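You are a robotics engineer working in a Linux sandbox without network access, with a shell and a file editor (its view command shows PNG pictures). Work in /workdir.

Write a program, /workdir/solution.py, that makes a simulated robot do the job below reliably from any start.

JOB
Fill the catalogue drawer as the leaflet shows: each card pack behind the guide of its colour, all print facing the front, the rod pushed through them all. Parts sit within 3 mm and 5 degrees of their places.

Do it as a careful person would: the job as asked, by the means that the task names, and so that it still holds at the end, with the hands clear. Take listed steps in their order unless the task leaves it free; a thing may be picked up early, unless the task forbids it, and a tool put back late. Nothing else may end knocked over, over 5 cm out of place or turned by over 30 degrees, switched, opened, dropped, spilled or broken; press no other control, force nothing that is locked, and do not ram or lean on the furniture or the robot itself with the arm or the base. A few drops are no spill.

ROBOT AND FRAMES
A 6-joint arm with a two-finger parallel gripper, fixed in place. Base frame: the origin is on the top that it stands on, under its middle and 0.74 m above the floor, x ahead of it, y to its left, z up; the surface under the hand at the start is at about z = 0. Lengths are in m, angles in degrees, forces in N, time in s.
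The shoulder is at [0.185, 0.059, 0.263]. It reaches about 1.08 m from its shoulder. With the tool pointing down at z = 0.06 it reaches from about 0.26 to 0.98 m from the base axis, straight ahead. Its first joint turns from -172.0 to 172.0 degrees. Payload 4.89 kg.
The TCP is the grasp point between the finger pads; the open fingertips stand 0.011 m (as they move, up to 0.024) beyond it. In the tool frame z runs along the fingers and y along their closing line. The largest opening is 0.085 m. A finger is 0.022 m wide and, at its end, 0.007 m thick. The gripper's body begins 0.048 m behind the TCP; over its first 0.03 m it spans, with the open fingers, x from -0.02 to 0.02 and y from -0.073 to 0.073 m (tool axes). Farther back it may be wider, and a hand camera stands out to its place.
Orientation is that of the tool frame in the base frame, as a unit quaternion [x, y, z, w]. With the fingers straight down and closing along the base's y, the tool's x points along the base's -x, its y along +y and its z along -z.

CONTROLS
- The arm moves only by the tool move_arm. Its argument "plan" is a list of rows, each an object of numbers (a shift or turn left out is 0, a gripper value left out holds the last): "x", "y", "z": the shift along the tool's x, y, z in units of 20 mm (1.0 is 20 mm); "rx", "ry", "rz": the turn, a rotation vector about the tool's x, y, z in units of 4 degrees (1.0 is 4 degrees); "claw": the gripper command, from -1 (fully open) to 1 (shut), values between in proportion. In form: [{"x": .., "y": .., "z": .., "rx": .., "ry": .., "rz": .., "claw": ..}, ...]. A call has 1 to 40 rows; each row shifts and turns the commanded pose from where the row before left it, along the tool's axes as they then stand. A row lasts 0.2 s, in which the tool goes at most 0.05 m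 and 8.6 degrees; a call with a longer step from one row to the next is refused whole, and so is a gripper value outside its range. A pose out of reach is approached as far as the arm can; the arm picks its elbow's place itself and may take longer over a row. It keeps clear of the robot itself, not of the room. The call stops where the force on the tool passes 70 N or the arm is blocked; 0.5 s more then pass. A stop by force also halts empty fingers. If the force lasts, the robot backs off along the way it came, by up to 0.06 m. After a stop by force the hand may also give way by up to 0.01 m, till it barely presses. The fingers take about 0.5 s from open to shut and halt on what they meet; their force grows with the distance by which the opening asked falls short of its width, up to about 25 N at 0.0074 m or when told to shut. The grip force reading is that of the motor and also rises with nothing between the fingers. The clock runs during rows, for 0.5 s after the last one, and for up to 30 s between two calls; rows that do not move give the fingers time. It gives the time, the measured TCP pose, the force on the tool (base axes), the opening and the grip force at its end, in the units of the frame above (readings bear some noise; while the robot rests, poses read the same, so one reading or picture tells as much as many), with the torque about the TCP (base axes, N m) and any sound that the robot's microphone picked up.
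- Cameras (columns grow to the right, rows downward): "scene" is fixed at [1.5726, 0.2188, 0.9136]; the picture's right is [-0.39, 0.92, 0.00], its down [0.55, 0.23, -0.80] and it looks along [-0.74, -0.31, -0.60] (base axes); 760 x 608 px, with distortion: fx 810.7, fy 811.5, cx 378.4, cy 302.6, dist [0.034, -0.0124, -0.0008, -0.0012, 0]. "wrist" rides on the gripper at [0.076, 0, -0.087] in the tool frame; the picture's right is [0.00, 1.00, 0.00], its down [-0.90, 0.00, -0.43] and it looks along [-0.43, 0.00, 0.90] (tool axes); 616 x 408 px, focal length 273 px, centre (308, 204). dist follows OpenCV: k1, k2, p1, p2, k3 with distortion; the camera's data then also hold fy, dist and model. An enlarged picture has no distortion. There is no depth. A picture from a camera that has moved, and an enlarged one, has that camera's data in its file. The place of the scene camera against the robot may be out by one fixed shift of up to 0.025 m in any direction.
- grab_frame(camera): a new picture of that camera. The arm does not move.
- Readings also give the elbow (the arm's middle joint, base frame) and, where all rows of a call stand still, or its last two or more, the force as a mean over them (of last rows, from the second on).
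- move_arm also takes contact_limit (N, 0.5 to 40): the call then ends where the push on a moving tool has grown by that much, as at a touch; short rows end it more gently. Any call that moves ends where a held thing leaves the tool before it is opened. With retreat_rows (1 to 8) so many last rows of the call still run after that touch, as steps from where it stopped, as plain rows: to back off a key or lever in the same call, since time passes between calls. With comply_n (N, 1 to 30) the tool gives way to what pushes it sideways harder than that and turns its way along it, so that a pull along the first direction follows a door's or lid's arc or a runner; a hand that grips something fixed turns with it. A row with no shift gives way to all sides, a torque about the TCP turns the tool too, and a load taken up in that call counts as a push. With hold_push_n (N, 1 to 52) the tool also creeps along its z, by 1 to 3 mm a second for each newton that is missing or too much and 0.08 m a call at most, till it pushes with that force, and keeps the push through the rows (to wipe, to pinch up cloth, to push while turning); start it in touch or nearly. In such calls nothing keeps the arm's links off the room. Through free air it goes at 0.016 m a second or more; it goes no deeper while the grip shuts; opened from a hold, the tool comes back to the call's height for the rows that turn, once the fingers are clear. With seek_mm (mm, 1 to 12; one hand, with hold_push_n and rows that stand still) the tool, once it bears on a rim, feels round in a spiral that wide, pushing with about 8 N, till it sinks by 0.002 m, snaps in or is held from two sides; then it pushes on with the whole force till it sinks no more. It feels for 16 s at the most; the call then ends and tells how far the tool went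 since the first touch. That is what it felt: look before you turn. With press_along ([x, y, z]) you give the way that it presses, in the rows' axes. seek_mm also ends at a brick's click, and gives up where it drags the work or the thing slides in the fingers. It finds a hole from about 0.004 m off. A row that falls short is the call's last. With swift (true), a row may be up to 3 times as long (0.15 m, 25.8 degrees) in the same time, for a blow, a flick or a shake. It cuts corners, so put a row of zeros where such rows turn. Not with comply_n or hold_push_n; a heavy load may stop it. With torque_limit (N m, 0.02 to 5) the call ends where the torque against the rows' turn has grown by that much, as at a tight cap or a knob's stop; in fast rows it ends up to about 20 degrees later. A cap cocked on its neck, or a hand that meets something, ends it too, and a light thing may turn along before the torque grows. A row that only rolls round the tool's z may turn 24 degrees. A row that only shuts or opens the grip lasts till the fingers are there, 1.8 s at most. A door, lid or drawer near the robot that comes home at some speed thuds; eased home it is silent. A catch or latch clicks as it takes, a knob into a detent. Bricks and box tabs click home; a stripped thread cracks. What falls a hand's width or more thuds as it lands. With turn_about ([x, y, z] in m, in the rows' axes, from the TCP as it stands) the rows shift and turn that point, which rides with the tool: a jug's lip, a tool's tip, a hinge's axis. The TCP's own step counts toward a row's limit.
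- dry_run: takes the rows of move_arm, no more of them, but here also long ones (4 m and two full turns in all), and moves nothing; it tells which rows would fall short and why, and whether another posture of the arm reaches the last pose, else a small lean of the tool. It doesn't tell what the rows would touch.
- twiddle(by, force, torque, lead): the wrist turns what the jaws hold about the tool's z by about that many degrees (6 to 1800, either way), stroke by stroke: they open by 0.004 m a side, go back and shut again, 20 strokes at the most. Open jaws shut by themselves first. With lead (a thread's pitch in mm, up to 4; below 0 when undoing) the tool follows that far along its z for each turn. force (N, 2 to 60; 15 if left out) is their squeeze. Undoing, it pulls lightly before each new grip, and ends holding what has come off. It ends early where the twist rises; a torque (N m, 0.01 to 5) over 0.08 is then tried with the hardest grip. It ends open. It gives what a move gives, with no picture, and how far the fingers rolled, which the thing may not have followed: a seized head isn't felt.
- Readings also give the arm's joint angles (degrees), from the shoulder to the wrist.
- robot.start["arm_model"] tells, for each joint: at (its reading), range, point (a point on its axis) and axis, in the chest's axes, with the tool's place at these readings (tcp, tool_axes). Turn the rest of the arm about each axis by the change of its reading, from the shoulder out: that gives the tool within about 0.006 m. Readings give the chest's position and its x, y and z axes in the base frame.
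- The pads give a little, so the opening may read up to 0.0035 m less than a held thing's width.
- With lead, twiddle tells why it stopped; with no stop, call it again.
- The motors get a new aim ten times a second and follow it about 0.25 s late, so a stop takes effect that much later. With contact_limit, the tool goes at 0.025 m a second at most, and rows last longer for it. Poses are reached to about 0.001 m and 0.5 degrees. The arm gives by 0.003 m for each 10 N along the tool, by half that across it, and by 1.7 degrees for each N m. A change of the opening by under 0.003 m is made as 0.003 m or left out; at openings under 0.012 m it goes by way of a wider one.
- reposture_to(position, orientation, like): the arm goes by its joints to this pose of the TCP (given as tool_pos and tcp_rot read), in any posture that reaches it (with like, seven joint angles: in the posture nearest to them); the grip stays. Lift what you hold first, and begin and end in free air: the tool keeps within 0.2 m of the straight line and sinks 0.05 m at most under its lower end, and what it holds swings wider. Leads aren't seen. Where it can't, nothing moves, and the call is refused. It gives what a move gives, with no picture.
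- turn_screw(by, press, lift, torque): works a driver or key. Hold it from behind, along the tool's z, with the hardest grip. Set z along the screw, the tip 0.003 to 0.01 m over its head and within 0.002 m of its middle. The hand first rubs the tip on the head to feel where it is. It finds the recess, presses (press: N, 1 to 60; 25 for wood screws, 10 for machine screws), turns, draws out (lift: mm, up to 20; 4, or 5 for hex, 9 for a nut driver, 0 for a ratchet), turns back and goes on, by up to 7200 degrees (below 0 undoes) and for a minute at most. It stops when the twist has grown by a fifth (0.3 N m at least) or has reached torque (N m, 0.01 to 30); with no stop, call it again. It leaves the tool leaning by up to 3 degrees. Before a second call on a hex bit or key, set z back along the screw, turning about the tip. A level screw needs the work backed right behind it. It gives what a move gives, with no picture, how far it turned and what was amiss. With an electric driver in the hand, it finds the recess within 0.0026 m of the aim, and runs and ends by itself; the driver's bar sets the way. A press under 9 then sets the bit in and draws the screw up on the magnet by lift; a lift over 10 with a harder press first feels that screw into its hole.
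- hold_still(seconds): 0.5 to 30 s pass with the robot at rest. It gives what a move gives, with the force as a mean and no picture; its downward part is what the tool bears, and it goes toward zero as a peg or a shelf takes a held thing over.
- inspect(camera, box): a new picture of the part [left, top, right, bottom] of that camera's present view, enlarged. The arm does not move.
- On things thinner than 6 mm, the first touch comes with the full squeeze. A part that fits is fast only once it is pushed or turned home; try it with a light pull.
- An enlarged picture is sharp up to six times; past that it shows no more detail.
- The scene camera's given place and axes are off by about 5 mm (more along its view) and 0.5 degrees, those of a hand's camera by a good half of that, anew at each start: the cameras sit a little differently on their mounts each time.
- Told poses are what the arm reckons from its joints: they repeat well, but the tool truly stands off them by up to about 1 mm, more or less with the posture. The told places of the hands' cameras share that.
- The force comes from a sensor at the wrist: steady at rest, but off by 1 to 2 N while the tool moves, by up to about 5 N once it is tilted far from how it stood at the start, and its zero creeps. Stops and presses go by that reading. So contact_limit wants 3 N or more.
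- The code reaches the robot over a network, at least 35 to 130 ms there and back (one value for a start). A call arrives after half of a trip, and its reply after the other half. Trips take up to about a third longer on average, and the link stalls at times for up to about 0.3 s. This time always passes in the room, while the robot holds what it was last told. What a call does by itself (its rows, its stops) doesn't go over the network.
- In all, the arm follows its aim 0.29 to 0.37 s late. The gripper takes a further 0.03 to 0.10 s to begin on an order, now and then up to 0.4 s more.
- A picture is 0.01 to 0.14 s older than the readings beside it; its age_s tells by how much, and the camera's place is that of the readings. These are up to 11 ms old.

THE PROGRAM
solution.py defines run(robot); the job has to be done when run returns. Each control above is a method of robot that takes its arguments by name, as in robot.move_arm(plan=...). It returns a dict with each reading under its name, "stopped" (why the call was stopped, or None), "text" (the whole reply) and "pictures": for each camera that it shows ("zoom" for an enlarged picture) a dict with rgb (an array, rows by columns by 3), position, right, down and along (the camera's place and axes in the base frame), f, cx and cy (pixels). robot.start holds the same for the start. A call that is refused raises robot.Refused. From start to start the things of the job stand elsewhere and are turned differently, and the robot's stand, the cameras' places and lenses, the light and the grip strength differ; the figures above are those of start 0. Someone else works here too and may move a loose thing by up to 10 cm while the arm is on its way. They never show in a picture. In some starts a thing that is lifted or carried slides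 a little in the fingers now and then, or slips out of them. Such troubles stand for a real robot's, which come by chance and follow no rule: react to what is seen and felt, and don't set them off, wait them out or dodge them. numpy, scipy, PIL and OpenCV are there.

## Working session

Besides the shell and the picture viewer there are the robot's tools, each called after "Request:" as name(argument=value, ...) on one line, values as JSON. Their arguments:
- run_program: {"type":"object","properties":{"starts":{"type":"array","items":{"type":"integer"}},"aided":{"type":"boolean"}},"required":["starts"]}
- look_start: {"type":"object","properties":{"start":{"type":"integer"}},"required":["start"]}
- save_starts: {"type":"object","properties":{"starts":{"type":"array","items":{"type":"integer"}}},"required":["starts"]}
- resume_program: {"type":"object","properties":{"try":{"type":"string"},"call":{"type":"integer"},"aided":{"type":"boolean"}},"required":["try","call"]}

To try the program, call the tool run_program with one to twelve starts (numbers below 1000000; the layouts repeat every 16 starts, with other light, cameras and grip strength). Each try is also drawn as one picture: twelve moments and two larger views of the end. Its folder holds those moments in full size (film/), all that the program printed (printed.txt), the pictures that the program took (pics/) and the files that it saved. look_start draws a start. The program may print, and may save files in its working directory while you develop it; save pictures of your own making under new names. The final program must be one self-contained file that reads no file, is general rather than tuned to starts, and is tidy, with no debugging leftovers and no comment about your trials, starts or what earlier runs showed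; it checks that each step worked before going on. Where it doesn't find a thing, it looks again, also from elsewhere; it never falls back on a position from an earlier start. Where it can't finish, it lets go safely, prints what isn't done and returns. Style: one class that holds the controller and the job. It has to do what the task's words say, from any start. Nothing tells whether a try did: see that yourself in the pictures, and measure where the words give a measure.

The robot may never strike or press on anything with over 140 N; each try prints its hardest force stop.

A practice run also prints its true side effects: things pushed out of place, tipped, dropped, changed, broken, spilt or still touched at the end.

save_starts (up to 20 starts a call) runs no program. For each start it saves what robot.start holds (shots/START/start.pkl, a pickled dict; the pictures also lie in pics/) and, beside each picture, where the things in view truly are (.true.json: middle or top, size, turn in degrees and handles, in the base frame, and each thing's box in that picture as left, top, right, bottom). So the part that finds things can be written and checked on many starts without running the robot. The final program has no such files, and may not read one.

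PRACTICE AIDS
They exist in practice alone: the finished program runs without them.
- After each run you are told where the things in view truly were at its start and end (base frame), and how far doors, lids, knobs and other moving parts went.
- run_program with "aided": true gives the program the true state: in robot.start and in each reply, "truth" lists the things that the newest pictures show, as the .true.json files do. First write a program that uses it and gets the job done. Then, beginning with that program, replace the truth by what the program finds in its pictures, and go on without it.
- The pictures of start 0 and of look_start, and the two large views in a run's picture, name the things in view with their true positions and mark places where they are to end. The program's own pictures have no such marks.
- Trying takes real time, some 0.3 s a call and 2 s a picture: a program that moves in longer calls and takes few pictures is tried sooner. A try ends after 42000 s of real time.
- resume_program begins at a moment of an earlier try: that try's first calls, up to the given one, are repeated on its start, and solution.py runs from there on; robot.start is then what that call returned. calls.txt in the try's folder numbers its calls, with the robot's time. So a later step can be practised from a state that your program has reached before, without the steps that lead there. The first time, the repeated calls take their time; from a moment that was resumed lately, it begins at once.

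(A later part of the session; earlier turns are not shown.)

```bash
cd /workdir; cat src/b.py
```

```text
    def search_fallen(self, views, name, middle, extent, cell):
        """The poses, at any tilt, in which a part best fills the room that shows its colour."""
        def rate(poses):
            within, around = (
                tuple(np.clip((apply_all(poses, points - centre) - low) / cell + 0.5, 0,
                              counts - 1).astype(int).T) for points in probes)
            return filled[within].mean(0) - least[around].mean(0)

        low = np.r_[np.subtract(middle, extent), -cell]
        counts = (np.r_[2 * np.array(extent), 0.15] / cell).astype(int)
        cells = low + cell * np.moveaxis(np.indices(counts), 0, -1)
        layers = self.colours_at(views, self.colour_maps(views, name, "white" in name), cells)
        least = np.nan_to_num(np.fmin.reduce(layers), nan=0.5)
        likely = np.nansum(layers, axis=0) > 1.3
        likely[likely] = self.room(cells[likely], [name]) > -0.001
        if "white" in name:
            likely &= box_distance(apply(inv(self.leaflet @ PAGE), cells), LEAFLET_BOXES) > 0.015
        if not likely.any():
            return []
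        for view, layer in zip(views, layers):
            layer[likely] = np.where(self.hidden(view, cells[likely], {}), np.nan, layer[likely])
        filled = likely * (np.nansum(layers, axis=0) / (np.isfinite(layers).sum(0) + 0.2)) ** 2
        filled[:, :, -1] = 0
        probes, centre = hems(name), SHAPES[name].boxes[0].mean(0)
        seeds = self.random.choice(cells.reshape(-1, 3), 12000, p=unit(filled.ravel() + 1e-6) ** 2)
        poses = frames(np.c_[seeds, Rotation.random(12000, self.random).as_rotvec(degrees=True)])
        # Half of the first guesses point along the line to another coloured place.
        poses[::2, :3, 0] = unit(seeds[1::2] - seeds[::2] + 1e-3 * poses[::2, :3, 0])
        poses[:, :3, 1] = unit(np.cross(poses[:, :3, 2], poses[:, :3, 0]))
        poses[:, :3, 2] = np.cross(poses[:, :3, 0], poses[:, :3, 1])
        poses = poses[np.argsort(-rate(poses))[:150]]
        for size in np.geomspace(1, 0.1, 20):
            steps = self.random.normal(size=(150, 20, 6)) * size * np.repeat([0.01, 14], 3)
            steps[:, 0] = 0
            tried = poses[:, None] @ frames(steps.reshape(-1, 6)).reshape(150, 20, 4, 4)
            scores = rate(tried.reshape(-1, 4, 4)).reshape(150, 20)
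            poses = tried[np.arange(150), scores.argmax(1)]
        scores, found = scores.max(1), []
        while scores.max() > 0.15 and len(found) < 5:
            best = poses[scores.argmax()]
            found.append(best @ frame(*-centre))
            apart = abs(inv(best) @ poses) - np.eye(4)
            scores[(norm(apart, axis=(1, 2)) < 0.3) & (norm(apart[:, :, 3], axis=1) < 0.012)] = 0
        return found

    def ink(self, view, name, pose):
        """How dark the print is on the side of a pack or guide that faces -y; NaN if unseen."""
        if name in PACKS:
            across, heights = np.arange(-0.04, 0.04, 5e-4), np.arange(0.03, 0.068, 5e-4)
        else:
            across = TAB[name.split()[0]] + np.arange(-0.016, 0.016, 3e-4)
            heights = np.arange(0.081, 0.092, 3e-4)
        depth = SHAPES[name].bounds[0, 1]
        points = apply(pose, [(x, depth, z) for z in heights for x in across])
        pixels = project(view, apply(inv(self.eye(view)), points))
        shown = in_picture(view, pixels, 1) & ~self.hidden(view, points, {name: pose})
        if shown.mean() < 0.7 or unit(points[0] - self.eye(view)[:3, 3]) @ pose[:3, 1] < 0.22:
            return np.nan
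        face = sample(view.rgb.max(2), pixels.reshape(len(heights), -1, 2))
        paper = cv2.morphologyEx(face, cv2.MORPH_CLOSE, np.ones((1, 13)))
        return np.percentile((1 - face / paper).ravel()[shown], 95)

    # ------------------------------------------------------------------------------- finding

    def look_at(self, points, offset, turns=range(0, 360, 15)):
        """Picture the points with the wrist camera, from about that offset to their middle."""
        def cost(pose):
            camera = pose @ self.camera_in_tool
            shown = in_picture(lens, project(lens, apply(inv(camera), probes)), 10)
            shown &= ~behind(probes, camera[:3, 3], [(pose, hand_boxes(self.opening))])
            return 4 * norm(camera[:3, 3] - eye) - shown.mean() + 0.004 * len(sweep(self.aim, pose))

        eye, lens, mount = points.mean(0) + offset, self.lenses["wrist"], self.camera_in_tool[:3, 3]
        probes = np.r_[points, (points + points.mean(0)) / 2]
        for x, y in np.outer([0, 0.06, 0.12, 0.2], unit(self.middle - eye[:2])):
            poses = [self.within_reach(frame(*eye + [x, y, z], rz=turn) @ DOWN @ frame(*-mount))
                     for turn in turns for z in (0, 0.06, 0.15)]
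            poses = [pose for pose, gap in zip(poses, self.clearance(np.array(poses)))
                     if gap > 0.02 and reachable(pose)]
            if poses:
                self.travel(min(poses, key=cost), exactly=False)
                return self.close_view("wrist", points, 0.025)
        raise RuntimeError("there is no place to look from")

    def survey(self):
        """Wide views of the whole work area, taken from slightly other places each time."""
        self.rise(SURVEY_HEIGHT, 0.045)
        if not self.held:
            self.grip(0.085)
        views = []
        for x, y, turn in SURVEY_STOPS:
            place = self.middle + [x, y] + self.random.uniform(-0.02, 0.02, 2)
            pose = frame(*place, SURVEY_HEIGHT, rz=turn) @ DOWN
            self.travel(self.within_reach(pose), exactly=False)
            views.append(self.wide_view())
        return views + [self.close_view("scene", np.array([[*self.middle, 0.05]]), 1)]

    def learn_grey(self, views):
        """Take the table's colour as the camera's grey."""
        table = np.r_[self.middle, 0] + self.random.uniform(-1, 1, (3000, 3)) * [0.4, 0.2, 0]
        colours = []
        for view in views:
            pixels = project(view, apply(inv(self.eye(view)), table))
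            colours.extend(sample(view.rgb, pixels[in_picture(view, pixels, 0)][None])[0])
        colours = np.array(colours)
        lit = colours[colours.sum(1) > 0.6 * np.median(colours.sum(1))]
        self.grey[views[0].camera] = np.median(lit, axis=0)

    def spot(self, views, names):
        """Place things roughly by their colours in wide views; forget those that don't show."""
        for name in names:
            pose, score = self.search(views, name, self.middle, WORK_AREA)
            if name == "leaflet":
                if score < 0.3:
                    raise RuntimeError("the leaflet isn't to be seen")
                self.leaflet = pose
                self.table = frame(*pose[:2, 3], rz=90 * round(heading(pose) / 90))
            elif score > 0.4:
                self.poses[name] = pose
            else:
                self.poses.pop(name, None)

    def calibrate(self, views, guesses, spread, play):
        """Find how a camera sits on its mount, by the drawer's edges."""
        camera, results = views[0].camera, []
        for guess in guesses:
            self.mounts[camera] = np.eye(4)
            fit = self.measure(views, "drawer", guess, spread, [play] * 3 + [0.4] * 3)
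            results.append((*fit, self.mounts[camera]))
        self.poses["drawer"], match, self.mounts[camera] = max(results, key=lambda fit: fit[1])
        if match < GOOD_MATCH:
            raise RuntimeError(f"the {camera} camera doesn't show the drawer clearly")

    def get_bearings(self):
        """Find the things on the table and calibrate both cameras."""
        overview = self.survey()
        self.learn_grey(overview[:-1])
        self.learn_grey(overview[-1:])
        self.spot(overview[:-1], ["drawer"])
        if "drawer" not in self.poses:
            raise RuntimeError("the drawer isn't to be seen")
        guess = self.poses["drawer"]
        views = [self.look_at(self.outline("drawer"), (x, y, 0.26), range(turn - 20, turn + 21, 10))
                 for x, y, turn in ((0.09, 0.09, 90), (-0.11, 0.09, 175), (-0.11, -0.08, 185),
                                    (0.06, -0.09, 255))]
        guesses = [*guess @ DRAWER_SHIFTS, *guess @ frame(x=-0.008, rz=180) @ DRAWER_SHIFTS]
        self.calibrate(views, guesses, ON_TABLE, 0.003)
        view = self.close_view("scene", self.outline("drawer"), 0.05)
        self.calibrate([view], 3 * [self.poses["drawer"]], np.zeros(6), 0.016)
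        self.frontward = self.poses["drawer"][:3, 0]
        self.spot(overview, ["leaflet", "stand", "cradle", *PACKS])

    def look_from_sides(self, pose, bounds, height, slant=0.45):
        """Views of a box from above both of its long sides, the nearer one first."""
        aside = slant * height * pose[:3, 1] * np.sign(pose[:3, 1] @ (self.aim - pose)[:3, 3])
        return [self.look_at(apply(pose, corners(bounds)), offset + [0, 0, height])
                for offset in (aside, -aside)]

    def facing(self, views, name, pose):
        """The pose or its half turn, whichever has the print toward -y."""
        front, back = (np.fmax.reduce([self.ink(view, name, side) for view in views])
                       for side in (pose, pose @ ABOUT))
        if np.isnan(front) and np.isnan(back):
            raise RuntimeError(f"neither face of the {name} is to be seen")
        front, back = np.nan_to_num([front, back], nan=FAINT)
        return pose if front > back else pose @ ABOUT

    def refit(self, views, name, spread, *guesses, least=GOOD_MATCH, trust=1.04):
        """Measure a thing from each guess, and keep the best pose if it is a good fit.

        The fit that stays close by the first guess counts trust times as much as the others.
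        """
        nearby, match = self.measure(views, name, guesses[0], spread, hunts=0)
        fits = [(nearby, trust * match)]
        fits += [self.measure(views, name, guess, spread) for guess in guesses]
        if max(match for _, match in fits) < 0.75:
            fits += [self.measure(views, name, guess, 2 * spread) for guess in guesses]
        pose, match = max(fits, key=lambda fit: fit[1])
        if match > least:
            self.poses.update(self.with_riders(name, pose))
        return match > least

    def confirm(self, views, name, spread, *guesses, **options):
        """Like refit, but a fit that has jumped sideways, as onto a neighbour, doesn't count."""
        return (self.refit(views, name, spread, *guesses, **options)
                and abs(between(guesses[0], self.poses[name])[1]) < 0.006)

    def find(self, name):
        """The pose of the drawer, stand or cradle; if it is lost, the table is searched again."""
        if name not in self.poses:
            riders = {"drawer": self.seated, "stand": set(GUIDES) - set(self.seated)}.get(name, ())
            self.poses = {key: pose for key, pose in self.poses.items() if key not in riders}
            self.spot(self.survey(), [name])
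        if name not in self.poses:
            raise RuntimeError(f"the {name} isn't to be seen")
        return self.poses[name]

    def locate_drawer(self):
        guess = level(self.find("drawer"))
        if guess[:3, 0] @ self.frontward < 0:
            guess = guess @ frame(x=-0.008) @ ABOUT
        self.poses.update(self.with_riders("drawer", guess))
        views = self.look_from_sides(guess, SHAPES["drawer"].bounds, 0.26)
        if not self.refit(views, "drawer", 1.5 * ON_TABLE, *guess @ DRAWER_SHIFTS):
            self.lose("drawer")
        return views

    def locate_pack(self, name):
        views = self.look_from_sides(self.poses[name], SHAPES[name].bounds, 0.23)
        if not self.refit(views, name, ON_TABLE, level(self.poses[name])):
            self.lose(name)
        self.poses[name] = self.facing(views, name, self.poses[name])

    def sort_guides(self, views):
        """Tell by colour which slot of the stand each waiting guide is in; give those found.

        The white one may look grey in the shade, so only its edges can tell that it is missing.
        """
        names = [name for name in GUIDES if name not in self.seated]
        slots = level(self.poses["stand"]) @ np.array(SLOTS)
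        band = [(x, 0, z) for x in np.linspace(-0.06, 0.06, 13) for z in (0.06, 0.066, 0.072)]
        scores = np.array([self.coloured(views, self.colour_maps(views, name),
                                         apply_all(slots, band)).mean(1) for name in names])
        for row, slot in zip(*linear_sum_assignment(-scores)):
            self.poses[names[row]] = slots[slot]
            if scores[row, slot] < 0.1 and "white" not in names[row]:
                del self.poses[names[row]]
        return [name for name in names if name in self.poses]

    def locate_guides(self):
        filled = SHAPES["stand"].bounds + [[0, 0, 0], [0, 0, 0.08]]
        views = self.look_from_sides(self.find("stand"), filled, 0.28)
        self.sort_guides(views)
        if not self.refit(views, "stand", 1.5 * ON_TABLE, level(self.poses["stand"])):
            self.lose("stand")
        for name in self.sort_guides(views):
            if not self.confirm(views, name, IN_SLOT, self.poses[name], self.poses[name] @ ABOUT):
                del self.poses[name]

    def locate_guide(self, name):
        """A guide with its tab in the middle shows only by its label which way it faces."""
        pose = self.poses[name]
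        if TAB[name.split()[0]] == 0:
            tab = SHAPES[name].boxes[1]
            views = self.look_from_sides(pose, tab, 0.17, 0.7)
            views.append(self.close_view("scene", apply(pose, corners(tab))))
            if not self.confirm(views, name, IN_SLOT, pose):
                self.lose(name)
            self.poses[name] = self.facing(views, name, self.poses[name])

    def locate_rod(self):
        """Measure the rod, wherever it is; tell whether it lay in its cradle."""
        if "rod" in self.poses:
            self.last_seen["rod"] = self.poses.pop("rod")
        cradle = level(self.find("cradle"))
        views = self.look_from_sides(cradle, boxes_mm((-150, 150, -20, 20, 0, 30))[0], 0.22)
        if not self.refit(views, "cradle", ON_TABLE, cradle):
            self.lose("cradle")
        in_cradle = self.refit(views, "rod", IN_SLOT, *level(self.poses["cradle"]) @ ROD_IN_CRADLE,
                               least=0.68)
        if not in_cradle:
            self.locate_fallen("rod")
        return in_cradle
```

```bash
cd /workdir; sed -n 1,430p src/a.py
```

```text
"""Fill the catalogue drawer as its leaflet shows and push the rod through.

Things are found by their colour and outline, then measured by fitting the edges of a model to
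enlarged pictures. Poses are 4x4 matrices in the base frame; lengths are in m, angles in degrees.
A thing's frame has x along its length and z up. Print faces -y; the drawer's front and the
rod's knob are at +x.
"""
import itertools
from types import SimpleNamespace

import cv2
import numpy as np
from numpy.linalg import inv, norm
from scipy.ndimage import distance_transform_edt
from scipy.optimize import linear_sum_assignment
from scipy.spatial.transform import Rotation

# ---------------------------------------------------------------------------------- geometry


def frames(steps):
    """Poses from rows of (x, y, z, rx, ry, rz): a shift and a rotation vector."""
    steps = np.asarray(steps, float)
    poses = np.tile(np.eye(4), (len(steps), 1, 1))
    poses[:, :3, :3] = Rotation.from_rotvec(np.radians(steps[:, 3:])).as_matrix()
    poses[:, :3, 3] = steps[:, :3]
    return poses


def frame(x=0, y=0, z=0, rx=0, ry=0, rz=0):
    return frames([(x, y, z, rx, ry, rz)])[0]


def between(first, second):
    """The (x, y, z, rx, ry, rz) that leads from one pose to another, in the first one's axes."""
    step = inv(first) @ second
    return np.r_[step[:3, 3], np.degrees(Rotation.from_matrix(step[:3, :3]).as_rotvec())]


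def apply(pose, points):
    return np.asarray(points, float) @ pose[:3, :3].T + pose[:3, 3]


def apply_all(poses, points):
    return np.asarray(points, float) @ poses[:, :3, :3].transpose(0, 2, 1) + poses[:, None, :3, 3]


def raised(pose, height):
    return frame(z=height) @ pose


def heading(pose):
    return np.degrees(np.arctan2(pose[1, 0], pose[0, 0]))


def level(pose):
    """The pose of a thing that stands on the table, without the errors in height and tilt."""
    return frame(*pose[:2, 3], rz=heading(pose))


def unrolled(pose):
    """The pose of a round thing, rolled about its length so that y is level."""
    return frame(*pose[:3, 3], rz=heading(pose)) @ frame(ry=-np.degrees(np.arcsin(pose[2, 0])))


def unit(vectors):
    return vectors / np.maximum(norm(vectors, axis=-1, keepdims=True), 1e-12)


def boxes_mm(*extents):
    """Boxes as (lower corner, upper corner), from (x0, x1, y0, y1, z0, z1) in mm."""
    return np.sort(np.array(extents, float).reshape(-1, 3, 2)).transpose(0, 2, 1) / 1000


def corners(box):
    return np.array(list(itertools.product(*box.T)))


def box_distance(points, boxes):
    """Signed distance from each point to the nearest box."""
    out = np.maximum(boxes[:, 0] - points[..., None, :], points[..., None, :] - boxes[:, 1])
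    return (norm(np.maximum(out, 0), axis=-1) + np.minimum(out.max(-1), 0)).min(-1)


def behind(points, eye, covers):
    """Which points are hidden from the eye by the covers, each given as (pose, boxes)."""
    hidden = np.zeros(len(points), bool)
    for pose, boxes in covers:
        local = apply(inv(pose), points)[:, None]
        ray = apply(inv(pose), eye) - local
        ray = np.where(abs(ray) < 1e-9, 1e-9, ray)
        first, second = (boxes[:, 0] + 2e-5 - local) / ray, (boxes[:, 1] - 2e-5 - local) / ray
        enter, leave = np.minimum(first, second).max(2), np.maximum(first, second).min(2)
        hidden |= ((leave > enter) & (leave > 1e-4) & (enter < 1)).any(1)
    return hidden


# ------------------------------------------------------------------------------------ shapes


def solid(boxes, spacing):
    """A union of boxes, with short pieces of its creases as (x, y, z, radius) at both ends."""
    starts, axes = [], []
    for (low, high), axis, i, j in itertools.product(boxes, range(3), (0, 1), (0, 1)):
        count = max(1, round((high - low)[axis] / spacing))
        for share in (np.arange(count) + 0.5) / count:
            starts.append(low + (high - low) * np.roll([share, i, j], axis))
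            axes.append(axis)
    starts, axes, eye = np.array(starts), np.array(axes), np.eye(3)
    filled = sum(box_distance(starts + 5e-5 * (i * eye[axes - 1] + j * eye[axes - 2]), boxes) < 0
                 for i in (-1, 1) for j in (-1, 1))
    crease = filled % 2 == 1
    starts = np.c_[starts, np.zeros(len(starts))][crease]
    return SimpleNamespace(boxes=boxes, starts=starts, ends=starts + 1e-3 * np.eye(4)[axes[crease]],
                           bounds=np.array([boxes[:, 0].min(0), boxes[:, 1].max(0)]))


def turned(boxes, sections, rims):
    """A round shape, from sections (x0, r0, x1, r1, pieces) and rims (x, r) in mm."""
    starts, ends = [], []
    for (x, radius), angle in itertools.product(rims, range(0, 360, 20)):
        starts.append(frame(rx=angle) @ [x, radius, 0, 0] / 1000)
        ends.append(frame(rx=angle) @ [x, radius, 1, 0] / 1000)
    for (x0, r0, x1, r1, count), side in itertools.product(sections, (-1, 1)):
        first, last = np.array([[x0, 0, 0, side * r0], [x1, 0, 0, side * r1]]) / 1000
        for share in (np.arange(count) + 0.5) / count:
            starts.append(first + share * (last - first))
            ends.append(starts[-1] + 1e-3 * unit(last - first))
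    return SimpleNamespace(boxes=boxes, starts=np.array(starts), ends=np.array(ends),
                           bounds=np.array([boxes[:, 0].min(0), boxes[:, 1].max(0)]))


def patch(length, width, place, gap=0.009):
    """Points on a flat rectangle and on a ring round it, to be matched with a colour."""
    along = np.linspace(-1, 1, 7) * max(0.45 * length, length / 2 - gap)
    across = np.linspace(-1, 1, 3 + int(width / 0.1)) * max(0.35 * width, width / 2 - gap)
    ring = [(x, side * (width / 2 + gap), 0) for x in along for side in (-1, 1)]
    ring += [(side * (length / 2 + gap), y, 0) for y in across for side in (-1, 1)]
    return SimpleNamespace(inside=apply(place, [(x, y, 0) for x in along for y in across]),
                           ring=apply(place, ring), middle=place[:3, 3],
                           cell=np.clip(width / 5, 0.004, 0.025))


# The leaflet's steps fill the drawer from its back to its front in this order.
ORDER = ("orange", "white", "blue", "yellow", "pink", "green")
TAB = dict(orange=0.0425, white=0.0, blue=-0.0425, yellow=0.0425, pink=0.0, green=-0.0425)
PITCH = 0.033
GROOVES = -0.0765 + PITCH * np.arange(6)
FLOOR, RIM, FRONT_TOP, FRONT_FACE, HOLE_HEIGHT = 0.0065, 0.0523, 0.088, 0.1102, 0.0185
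ROD_REST, ROD_PLAY = 0.0173, 0.003
PACK_HEIGHT, BOARD_HEIGHT, TAB_HEIGHT = 0.075, 0.076, 0.096
ROD_TIP, ROD_COLLAR, ROD_KNOB, KNOB_WIDTH = -0.126, 0.1002, 0.124, 0.016
ROD_READY, ROD_HOME = -0.015, ROD_COLLAR - ROD_TIP
ROD_IN_CRADLE = np.array([frame(x=-0.02, z=0.0225), frame(x=0.02, z=0.0225, rz=180)])
SLOTS = [frame(x, y, 0.005) for x in (-0.08, 0.08) for y in (-0.03, 0, 0.03)]
# The drawer swings about its back; by this much at most, so that it stays near its place.
PIVOT, MOST_TURN = frame(x=-0.12), 17
PAGE = frame(z=0.135, rx=60)

SEATS = {"rod": frame(x=FRONT_FACE - ROD_COLLAR, z=ROD_REST)}
SEATS.update({f"{c} pack": frame(x - PITCH / 2, 0, FLOOR, rz=90) for c, x in zip(ORDER, GROOVES)})
SEATS.update({f"{c} guide": frame(x, 0, FLOOR, rz=90) for c, x in zip(ORDER, GROOVES)})


def drawer_boxes():
    breaks = np.r_[-108, (1000 * GROOVES[:, None] + [-2.1, 2.1]).ravel(), 94.4].reshape(-1, 2)
    ribs = [(x0, x1, 64 * side, 68 * side, 6, 52.3) for x0, x1 in breaks for side in (-1, 1)]
    return boxes_mm((-118, -108, -73, 73, 0, 52.3), (94.4, 110.2, -77, 77, 0, 88),
                    (-108, 94.4, -68, 68, 0, 6), (-108, 94.4, 68, 73, 0, 52.3),
                    (-108, 94.4, -73, -68, 0, 52.3), (110.2, 118, -20, 20, 40, 48), *ribs)


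SHAPES = {
    "drawer": solid(drawer_boxes(), 0.005),
    "stand": solid(boxes_mm((-156, 156, -45, 45, 0, 22)), 0.005),
    "cradle": solid(boxes_mm((-85, 85, -18, 18, 0, 8),
                             *[(64 * i, 76 * i, 3 * j, 12 * j, 8, 26)
                               for i in (-1, 1) for j in (-1, 1)]), 0.004),
    "rod": turned(boxes_mm((-118, 118, -1.7, 1.7, -1.7, 1.7), (100, 110, -3.5, 3.5, -3.5, 3.5),
                           (109, 126, -5.5, 5.5, -5.5, 5.5)),
                  [(-126, 0.4, -118.5, 2.5, 6), (-118, 2.5, 99, 2.5, 55), (101, 5, 107, 5, 3),
                   (111, 8, 123, 8, 5)], [(100, 5), (109.7, 8), (125.7, 7)]),
}
SHAPES.update({f"{c} pack": solid(boxes_mm((-62.5, 62.5, -12, 12, 0, 75)), 0.003) for c in ORDER})
SHAPES.update({f"{c} guide": solid(boxes_mm((-67, 67, -1.5, 1.5, 0, 76),
                                            (1e3 * x - 21, 1e3 * x + 21, -1.5, 1.5, 76, 96)), 0.003)
               for c, x in TAB.items()})
LEAFLET_BOXES = boxes_mm((-210, 210, -152, 152, -100, 0))
# The table's frame lies under the leaflet, which stands with its back to the wall.
TABLE_EDGE, OVERHANG = -0.71, 0.025
WALL_BOXES = boxes_mm((-1500, 1500, 100, 900, -100, 1500))
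OFF_TABLE = np.r_[WALL_BOXES, boxes_mm((-1500, 1500, -1500, 1000 * TABLE_EDGE, -100, 1500))]
SHAPES["table"] = solid(boxes_mm((-900, 900, 1000 * TABLE_EDGE, 900, -30, 0)), 0.01)
PACKS, GUIDES = [f"{c} pack" for c in ORDER], [f"{c} guide" for c in ORDER]
PARTS = [name for step in zip(PACKS, GUIDES) for name in step]
THICKNESS = {"rod": 0.005, **dict.fromkeys(PACKS, 0.024), **dict.fromkeys(GUIDES, 0.003)}
CARRY_HEIGHT = 0.12
ABOUT = frame(rz=180)

# How far a pose may be off, as (x, y, z, rx, ry, rz) in the thing's own axes.
ON_TABLE = np.array([0.005, 0.005, 0.0003, 0.1, 0.1, 3])
IN_SLOT = np.array([0.002, 0.0015, 0.0005, 1, 0.3, 0.7])
IN_FINGERS = np.array([0.003, 0.0005, 0.003, 0.5, 3, 0.5])
IN_SEAT = np.array([0.001, 0.0015, 0.002, 1, 1, 1])
IN_HOLE = np.array([0.004, 0.001, 0.0005, 0, 0.3, 0.7])
FALLEN = np.array([0.005, 0.005, 0.007, 6, 3, 3])
ALONG_WALL = np.array([0, 0.008, 0, 0, 0, 1.5])
# The drawer's grooves repeat, so a fit may catch one groove off: it is begun at several places.
DRAWER_SHIFTS = np.array([frame(x=-k * PITCH / 2) for k in (0, 1, 2, -1)])
GOOD_MATCH = 0.6
FAINT = 0.13

PATCHES = {
    "drawer": patch(0.228, 0.148, frame(x=-0.004, z=RIM), 0.014),
    "stand": patch(0.312, 0.09, frame(z=0.022), 0.012),
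    "cradle": patch(0.17, 0.036, frame(z=0.008)),
    "leaflet": patch(0.42, 0.3, PAGE, 0.012),
    "pack": patch(0.125, 0.024, frame(z=PACK_HEIGHT)),
}


def half_turns(name, pose):
    """The four poses in which a part's body fills the same room."""
    middle = frame(*SHAPES[name].boxes[0].mean(0))
    return pose @ middle @ frames(np.c_[np.zeros((4, 3)), 180 * np.eye(4, 3, -1)]) @ inv(middle)


def hems(name):
    """Points a little inside and a little outside the outlines of a part."""
    if name == "rod":
        axis = frames([(x, 0, 0, 20000 * x, 0, 0) for x in np.linspace(ROD_TIP, ROD_KNOB, 50)])
        return axis[:, :3, 3], axis[:, :3, 3] + 0.016 * axis[:, :3, 1]
    shape = SHAPES[name]
    low, high = shape.bounds + [[-0.013], [0.013]]
    points = np.random.default_rng(0).uniform(low, high, (330, 3))
    points[:, 1] = 0.8 * shape.bounds[1, 1] * np.sign(points[:, 1])
    distance = box_distance(points, shape.boxes * [1, 100, 1])
    return points[(-0.016 < distance) & (distance < -0.003)], points[abs(distance - 0.0085) < 0.004]


# Colours, with the table taken as grey of brightness 1: hue, hue tolerance, least and most
# saturation, and the brightnesses that are too dark and bright enough.
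COLOURS = {
    "orange pack": (27, 12, 0.35, 1.1, 1.3, 1.6), "orange guide": (17, 8, 0.62, 1.1, 0.35, 0.45),
    "white pack": (0, 360, -1, 0.14, 1.15, 1.9), "white guide": (0, 360, -1, 0.16, 1.1, 1.4),
    "blue pack": (216, 20, 0.19, 1.1, 0.8, 1), "blue guide": (220, 20, 0.45, 1.1, 0.35, 0.45),
    "yellow pack": (53, 11, 0.3, 1.1, 1, 1.2), "yellow guide": (47, 9, 0.6, 1.1, 0.45, 0.55),
    "pink pack": (335, 29, 0.1, 1.1, 1.2, 1.6), "pink guide": (340, 18, 0.42, 1.1, 0.45, 0.55),
    "green pack": (128, 35, 0.15, 1.1, 0.8, 1), "green guide": (138, 30, 0.33, 1.1, 0.25, 0.35),
    "drawer": (0, 360, 0.2, 1.1, 0.18, 0.22), "stand": (0, 360, 0.25, 1.1, 0.18, 0.22),
    "cradle": (36, 16, 0.25, 1.1, 0.45, 0.55), "leaflet": (0, 360, -1, 0.11, 1.2, 1.7),
    "rod": (48, 9, 0.26, 0.7, 0.6, 0.8),
}

# ------------------------------------------------------------------------------------- robot

FINGERTIP, FINGER_ROOM = 0.0238, 0.009
WORK_AREA, SURVEY_HEIGHT = (0.6, 0.45), 0.33
SURVEY_STOPS = ((-0.27, -0.1, 200), (0.22, -0.1, 260), (0.22, 0.14, 100), (-0.2, 0.1, 110))
DOWN = frame(rx=180)
SHOULDER = np.array([0.06, 0, 0.263])
UPPER_ARM, UPPER_ARM_SIDE, FOREARM = 0.425, 0.138, 0.392
WRIST_SIDE, WRIST_AHEAD, WRIST_TO_TCP = 0.1333, 0.0997, 0.242
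LINK_RADII = np.array([0.07, 0.058, 0.064, 0.045, 0.055, 0.055])
ROBOT_BOXES = boxes_mm((-150, 155, -215, 150, 55, 100), (-130, 140, -110, 110, 0, 200),
                       (-120, -60, -198, -138, 100, 900))
# The elbow has to keep this far from the post on the robot's stand.
POST, POST_ROOM = np.array([-0.09, -0.168]), 0.125
# Spheres (x, y, z, radius) round the gripper's body, its camera and the last link.
HAND_SPHERES = np.array([(0, 0, -80, 35), (0, 42, -62, 22), (0, -42, -62, 22), (-35, 0, -72, 26),
                         (78, 0, -98, 24), (0, 0, -125, 45), (0, 0, -180, 45),
                         (0, 0, -242, 52)]) / 1000
# Spheres along a finger, as (distance from its tip, radius).
FINGER_SPHERES = np.array([(3.6, 3.6), (14.8, 7), (31.8, 7), (51.8, 13), (70, 16)]) / 1000


def fingertip(opening):
    """How far the fingertips stand beyond the TCP; they swing on links."""
    return np.sqrt(0.05715 ** 2 - (opening / 2 - 0.0062) ** 2) - 0.0331


def hand_boxes(opening):
    """What the gripper hides from a camera, in the tool frame."""
    half, tip = 500 * opening, 1000 * fingertip(opening)
    fingers = [box for side in (-1, 1) for box in (
        (-12.5, 12.5, side * (half + 0.1), side * (half + 16), tip - 50, tip + 1),
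        (-21, 21, side * min(half - 2, 22), side * (half + 50), -75, tip - 40))]
    return boxes_mm((-40, 30, -42, 42, -300, -68), (-55, -20, -25, 25, -110, -48), *fingers)


def pinch(x, z, tilt=0, turn=0):
    """The tool's pose, in a thing's frame, with the fingertips on both its faces at (x, z)."""
    return frame(x, 0, z, ry=tilt) @ frame(rz=turn) @ DOWN @ frame(z=-FINGERTIP)


def spare_grasps(name):
    """Ways to hold a fallen pack or guide, by its faces or by its long edges, each with a cost."""
    shape, options = SHAPES[name], []
    (_, face, height), half = shape.boxes[0, 1], np.ptp(shape.bounds, axis=0) / 2
    for x, turn in itertools.product(np.linspace(-0.056, 0.056, 17), (0, 180)):
        for side, tilt in itertools.product(range(4), (-30, -15, 0, 15, 30)):
            edge = frame(z=half[2], ry=90 * side) @ frame(z=half[0 if side % 2 else 2])
            if box_distance(apply(edge, [(x - 0.01, 0, -0.005), (x + 0.01, 0, -0.005)]),
                            shape.boxes).max() < 0:
                options.append((0.5 + 4 * abs(x), edge @ pinch(x, -0.013, tilt, turn)))
        if box_distance(np.array([x, 0, height + 0.016]), shape.boxes) > 0.014:
            depths = (0.018, 0.01) if name in PACKS else (0.007, 0.0036, 0.0028, 0.002)
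            for side, depth, tilt in itertools.product((-90, 90), depths, (0, -20, 20)):
                grasp = frame(z=height / 2, rx=side) @ pinch(x, face - depth, tilt, turn)
                options.append((4 * abs(x) + 0.1 * depths.index(depth) + abs(tilt) / 50,
                                grasp @ frame(z=FINGERTIP - fingertip(height))))
    return options


def drawn_back(pose, distance):
    """The tool's pose that far off a grip: as steeply up as the fingers' pads can slide."""
    way = pose[2, :3] * [1, 0, 1] - [0, 0, 0.1]
    return pose @ frame(*distance * unit(way))


def upright(pose):
    """The tool's pose well above the table, tipped the shortest way till it points down."""
    tip = unit(np.cross(pose[:3, 2], [0, 0, -1])) * np.degrees(np.arccos(min(-pose[2, 2], 1)))
    return frame(*pose[:2, 3], max(pose[2, 3], 0.2), *tip) @ frame(*-pose[:3, 3]) @ pose


def by_edges(grasp):
    return abs(grasp[2, 1]) > 0.7


def width_at(name, grasp):
    """How wide a thing is where the fingers hold it."""
    if by_edges(grasp):
        return SHAPES[name].boxes[0, 1, 2]
    on_knob = name == "rod" and apply(grasp, (0, 0, FINGERTIP))[0] > ROD_COLLAR
    return KNOB_WIDTH if on_knob else THICKNESS[name]


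def posture(poses):
    """For tool poses: four joint angles, the arm's bends, and spheres round forearm and wrist."""
    along, across = poses[:, :3, 2], poses[:, :3, 0]
    wrist = poses[:, :3, 3] - WRIST_TO_TCP * along - SHOULDER
    camera = apply_all(poses, HAND_SPHERES[4:5, :3])[:, 0] - SHOULDER
    radius = np.maximum(norm(wrist[:, :2], axis=1), WRIST_SIDE)
    first = np.arctan2(wrist[:, 1], wrist[:, 0]) - np.arcsin(WRIST_SIDE / radius)
    side = np.c_[-np.sin(first), np.cos(first), 0 * first]
    back = unit(np.cross(side, along))
    forearm_end = wrist + WRIST_AHEAD * back - WRIST_SIDE * side
    cosine = ((forearm_end ** 2).sum(1) - UPPER_ARM ** 2 - FOREARM ** 2) / (2 * UPPER_ARM * FOREARM)
    last = np.arctan2((np.cross(back, across) * along).sum(1), (back * across).sum(1))
    bend = np.arccos(np.clip(cosine, -1, 1))
    lift = np.arctan2(FOREARM * np.sin(bend), UPPER_ARM + FOREARM * np.cos(bend))[:, None]
    elbow = UPPER_ARM * Rotation.from_rotvec(-lift * side).apply(unit(forearm_end))
    forearm, beside = elbow - forearm_end, UPPER_ARM_SIDE * side
    spheres = np.stack([forearm / 2, forearm / 4, -0.01 * side, 0.06 * side, WRIST_SIDE * side], 1)
    bends = np.stack([0 * side, beside, elbow + beside, elbow, forearm_end,
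                      forearm_end + WRIST_SIDE * side, wrist], 1)
    return SimpleNamespace(first=np.degrees(first), elbow=np.degrees(bend), last=np.degrees(last),
                           camera_gap=norm(np.cross(camera, side), axis=1),
                           post_gap=norm((SHOULDER + elbow)[:, :2] - POST, axis=1),
                           sideways=np.degrees(np.arcsin(0.999 * (along * side).sum(1))),
                           spheres=SHOULDER + forearm_end[:, None] + spheres,
                           bends=SHOULDER + bends)


def behind_arm(points, eye, tool, margin=0.0):
    """Which points the arm's links, taken as chains of spheres, hide from the eye."""
    bends, rays = posture(tool[None]).bends[0] - eye, points - eye
    centres = np.linspace(bends[:-1], bends[1:], 12).reshape(-1, 3)
    along, squares = rays @ centres.T, (rays ** 2).sum(1, keepdims=True)
    nearest = np.clip(along / squares, 0, 1)
    apart = (centres ** 2).sum(1) - 2 * nearest * along + nearest ** 2 * squares
    return (apart < np.tile(LINK_RADII + margin, 12) ** 2).any(1)


def overreach(poses):
    """By how many degrees in all the poses pass the joints' limits."""
    joints = posture(np.array(poses))
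    return np.maximum([-105.7 - joints.first, 17 - joints.elbow, joints.elbow - 157.5,
                       abs(joints.sideways) - 58, abs(joints.last) - 171,
                       25 - 200 * joints.camera_gap, 200 * (POST_ROOM - joints.post_gap)], 0).sum()


def reachable(*poses):
    return overreach(poses) == 0


def sweep(start, goal, pace=0.045):
    """Poses along a straight line, turning the way that keeps the last joint in its range."""
    joints = posture(np.array([start, goal]))
    spin = np.diff(joints.first - joints.last)[0]
    rest = between(frame(rz=spin) @ start, goal)[3:]
    shift = goal[:3, 3] - start[:3, 3]
    turn_pace = min(8.0, 400 * pace)
    count = int(np.ceil(max(norm(shift) / pace, (abs(spin) + norm(rest)) / turn_pace, 0.5)))
    share = np.arange(1, count + 1)[:, None] / count
    poses = frames(share * [0, 0, 0, 0, 0, spin]) @ start @ frames(share * np.r_[0, 0, 0, rest])
    poses[:, :3, 3] = start[:3, 3] + share * shift
    return poses


# ---------------------------------------------------------------------------------- pictures


def project(view, points):
    """Pixels of points that are given in the camera's axes."""
    return points[..., :2] / np.maximum(points[..., 2:], 1e-3) * view.focal + view.centre


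def in_picture(view, pixels, margin):
    return ((pixels > margin) & (pixels < view.size - 1 - margin)).all(-1)


def sample(image, pixels):
    return cv2.remap(image, pixels.astype(np.float32), None, cv2.INTER_LINEAR,
                     borderMode=cv2.BORDER_REPLICATE)


def scan_edges(view, to_camera, starts, ends, span):
    """Look for edges on a line across each piece of a model's edge, span to either side.

    Gives the steps along that line in pixels, the clarity (0 to 1) and exact place of the edge at
    each step, and how many pixels the piece moves with each number of its pose and the camera's.
    """
    local = apply(to_camera, starts)
    pixels = project(view, local)
    tangents = unit(project(view, apply(to_camera, ends)) - pixels)
    normals = tangents @ [[0, 1], [-1, 0]]
    scale = view.focal / np.maximum(local[:, 2], 0.02)
    count = np.ceil(2 * max(span * scale.mean(), 2)) + 2
```

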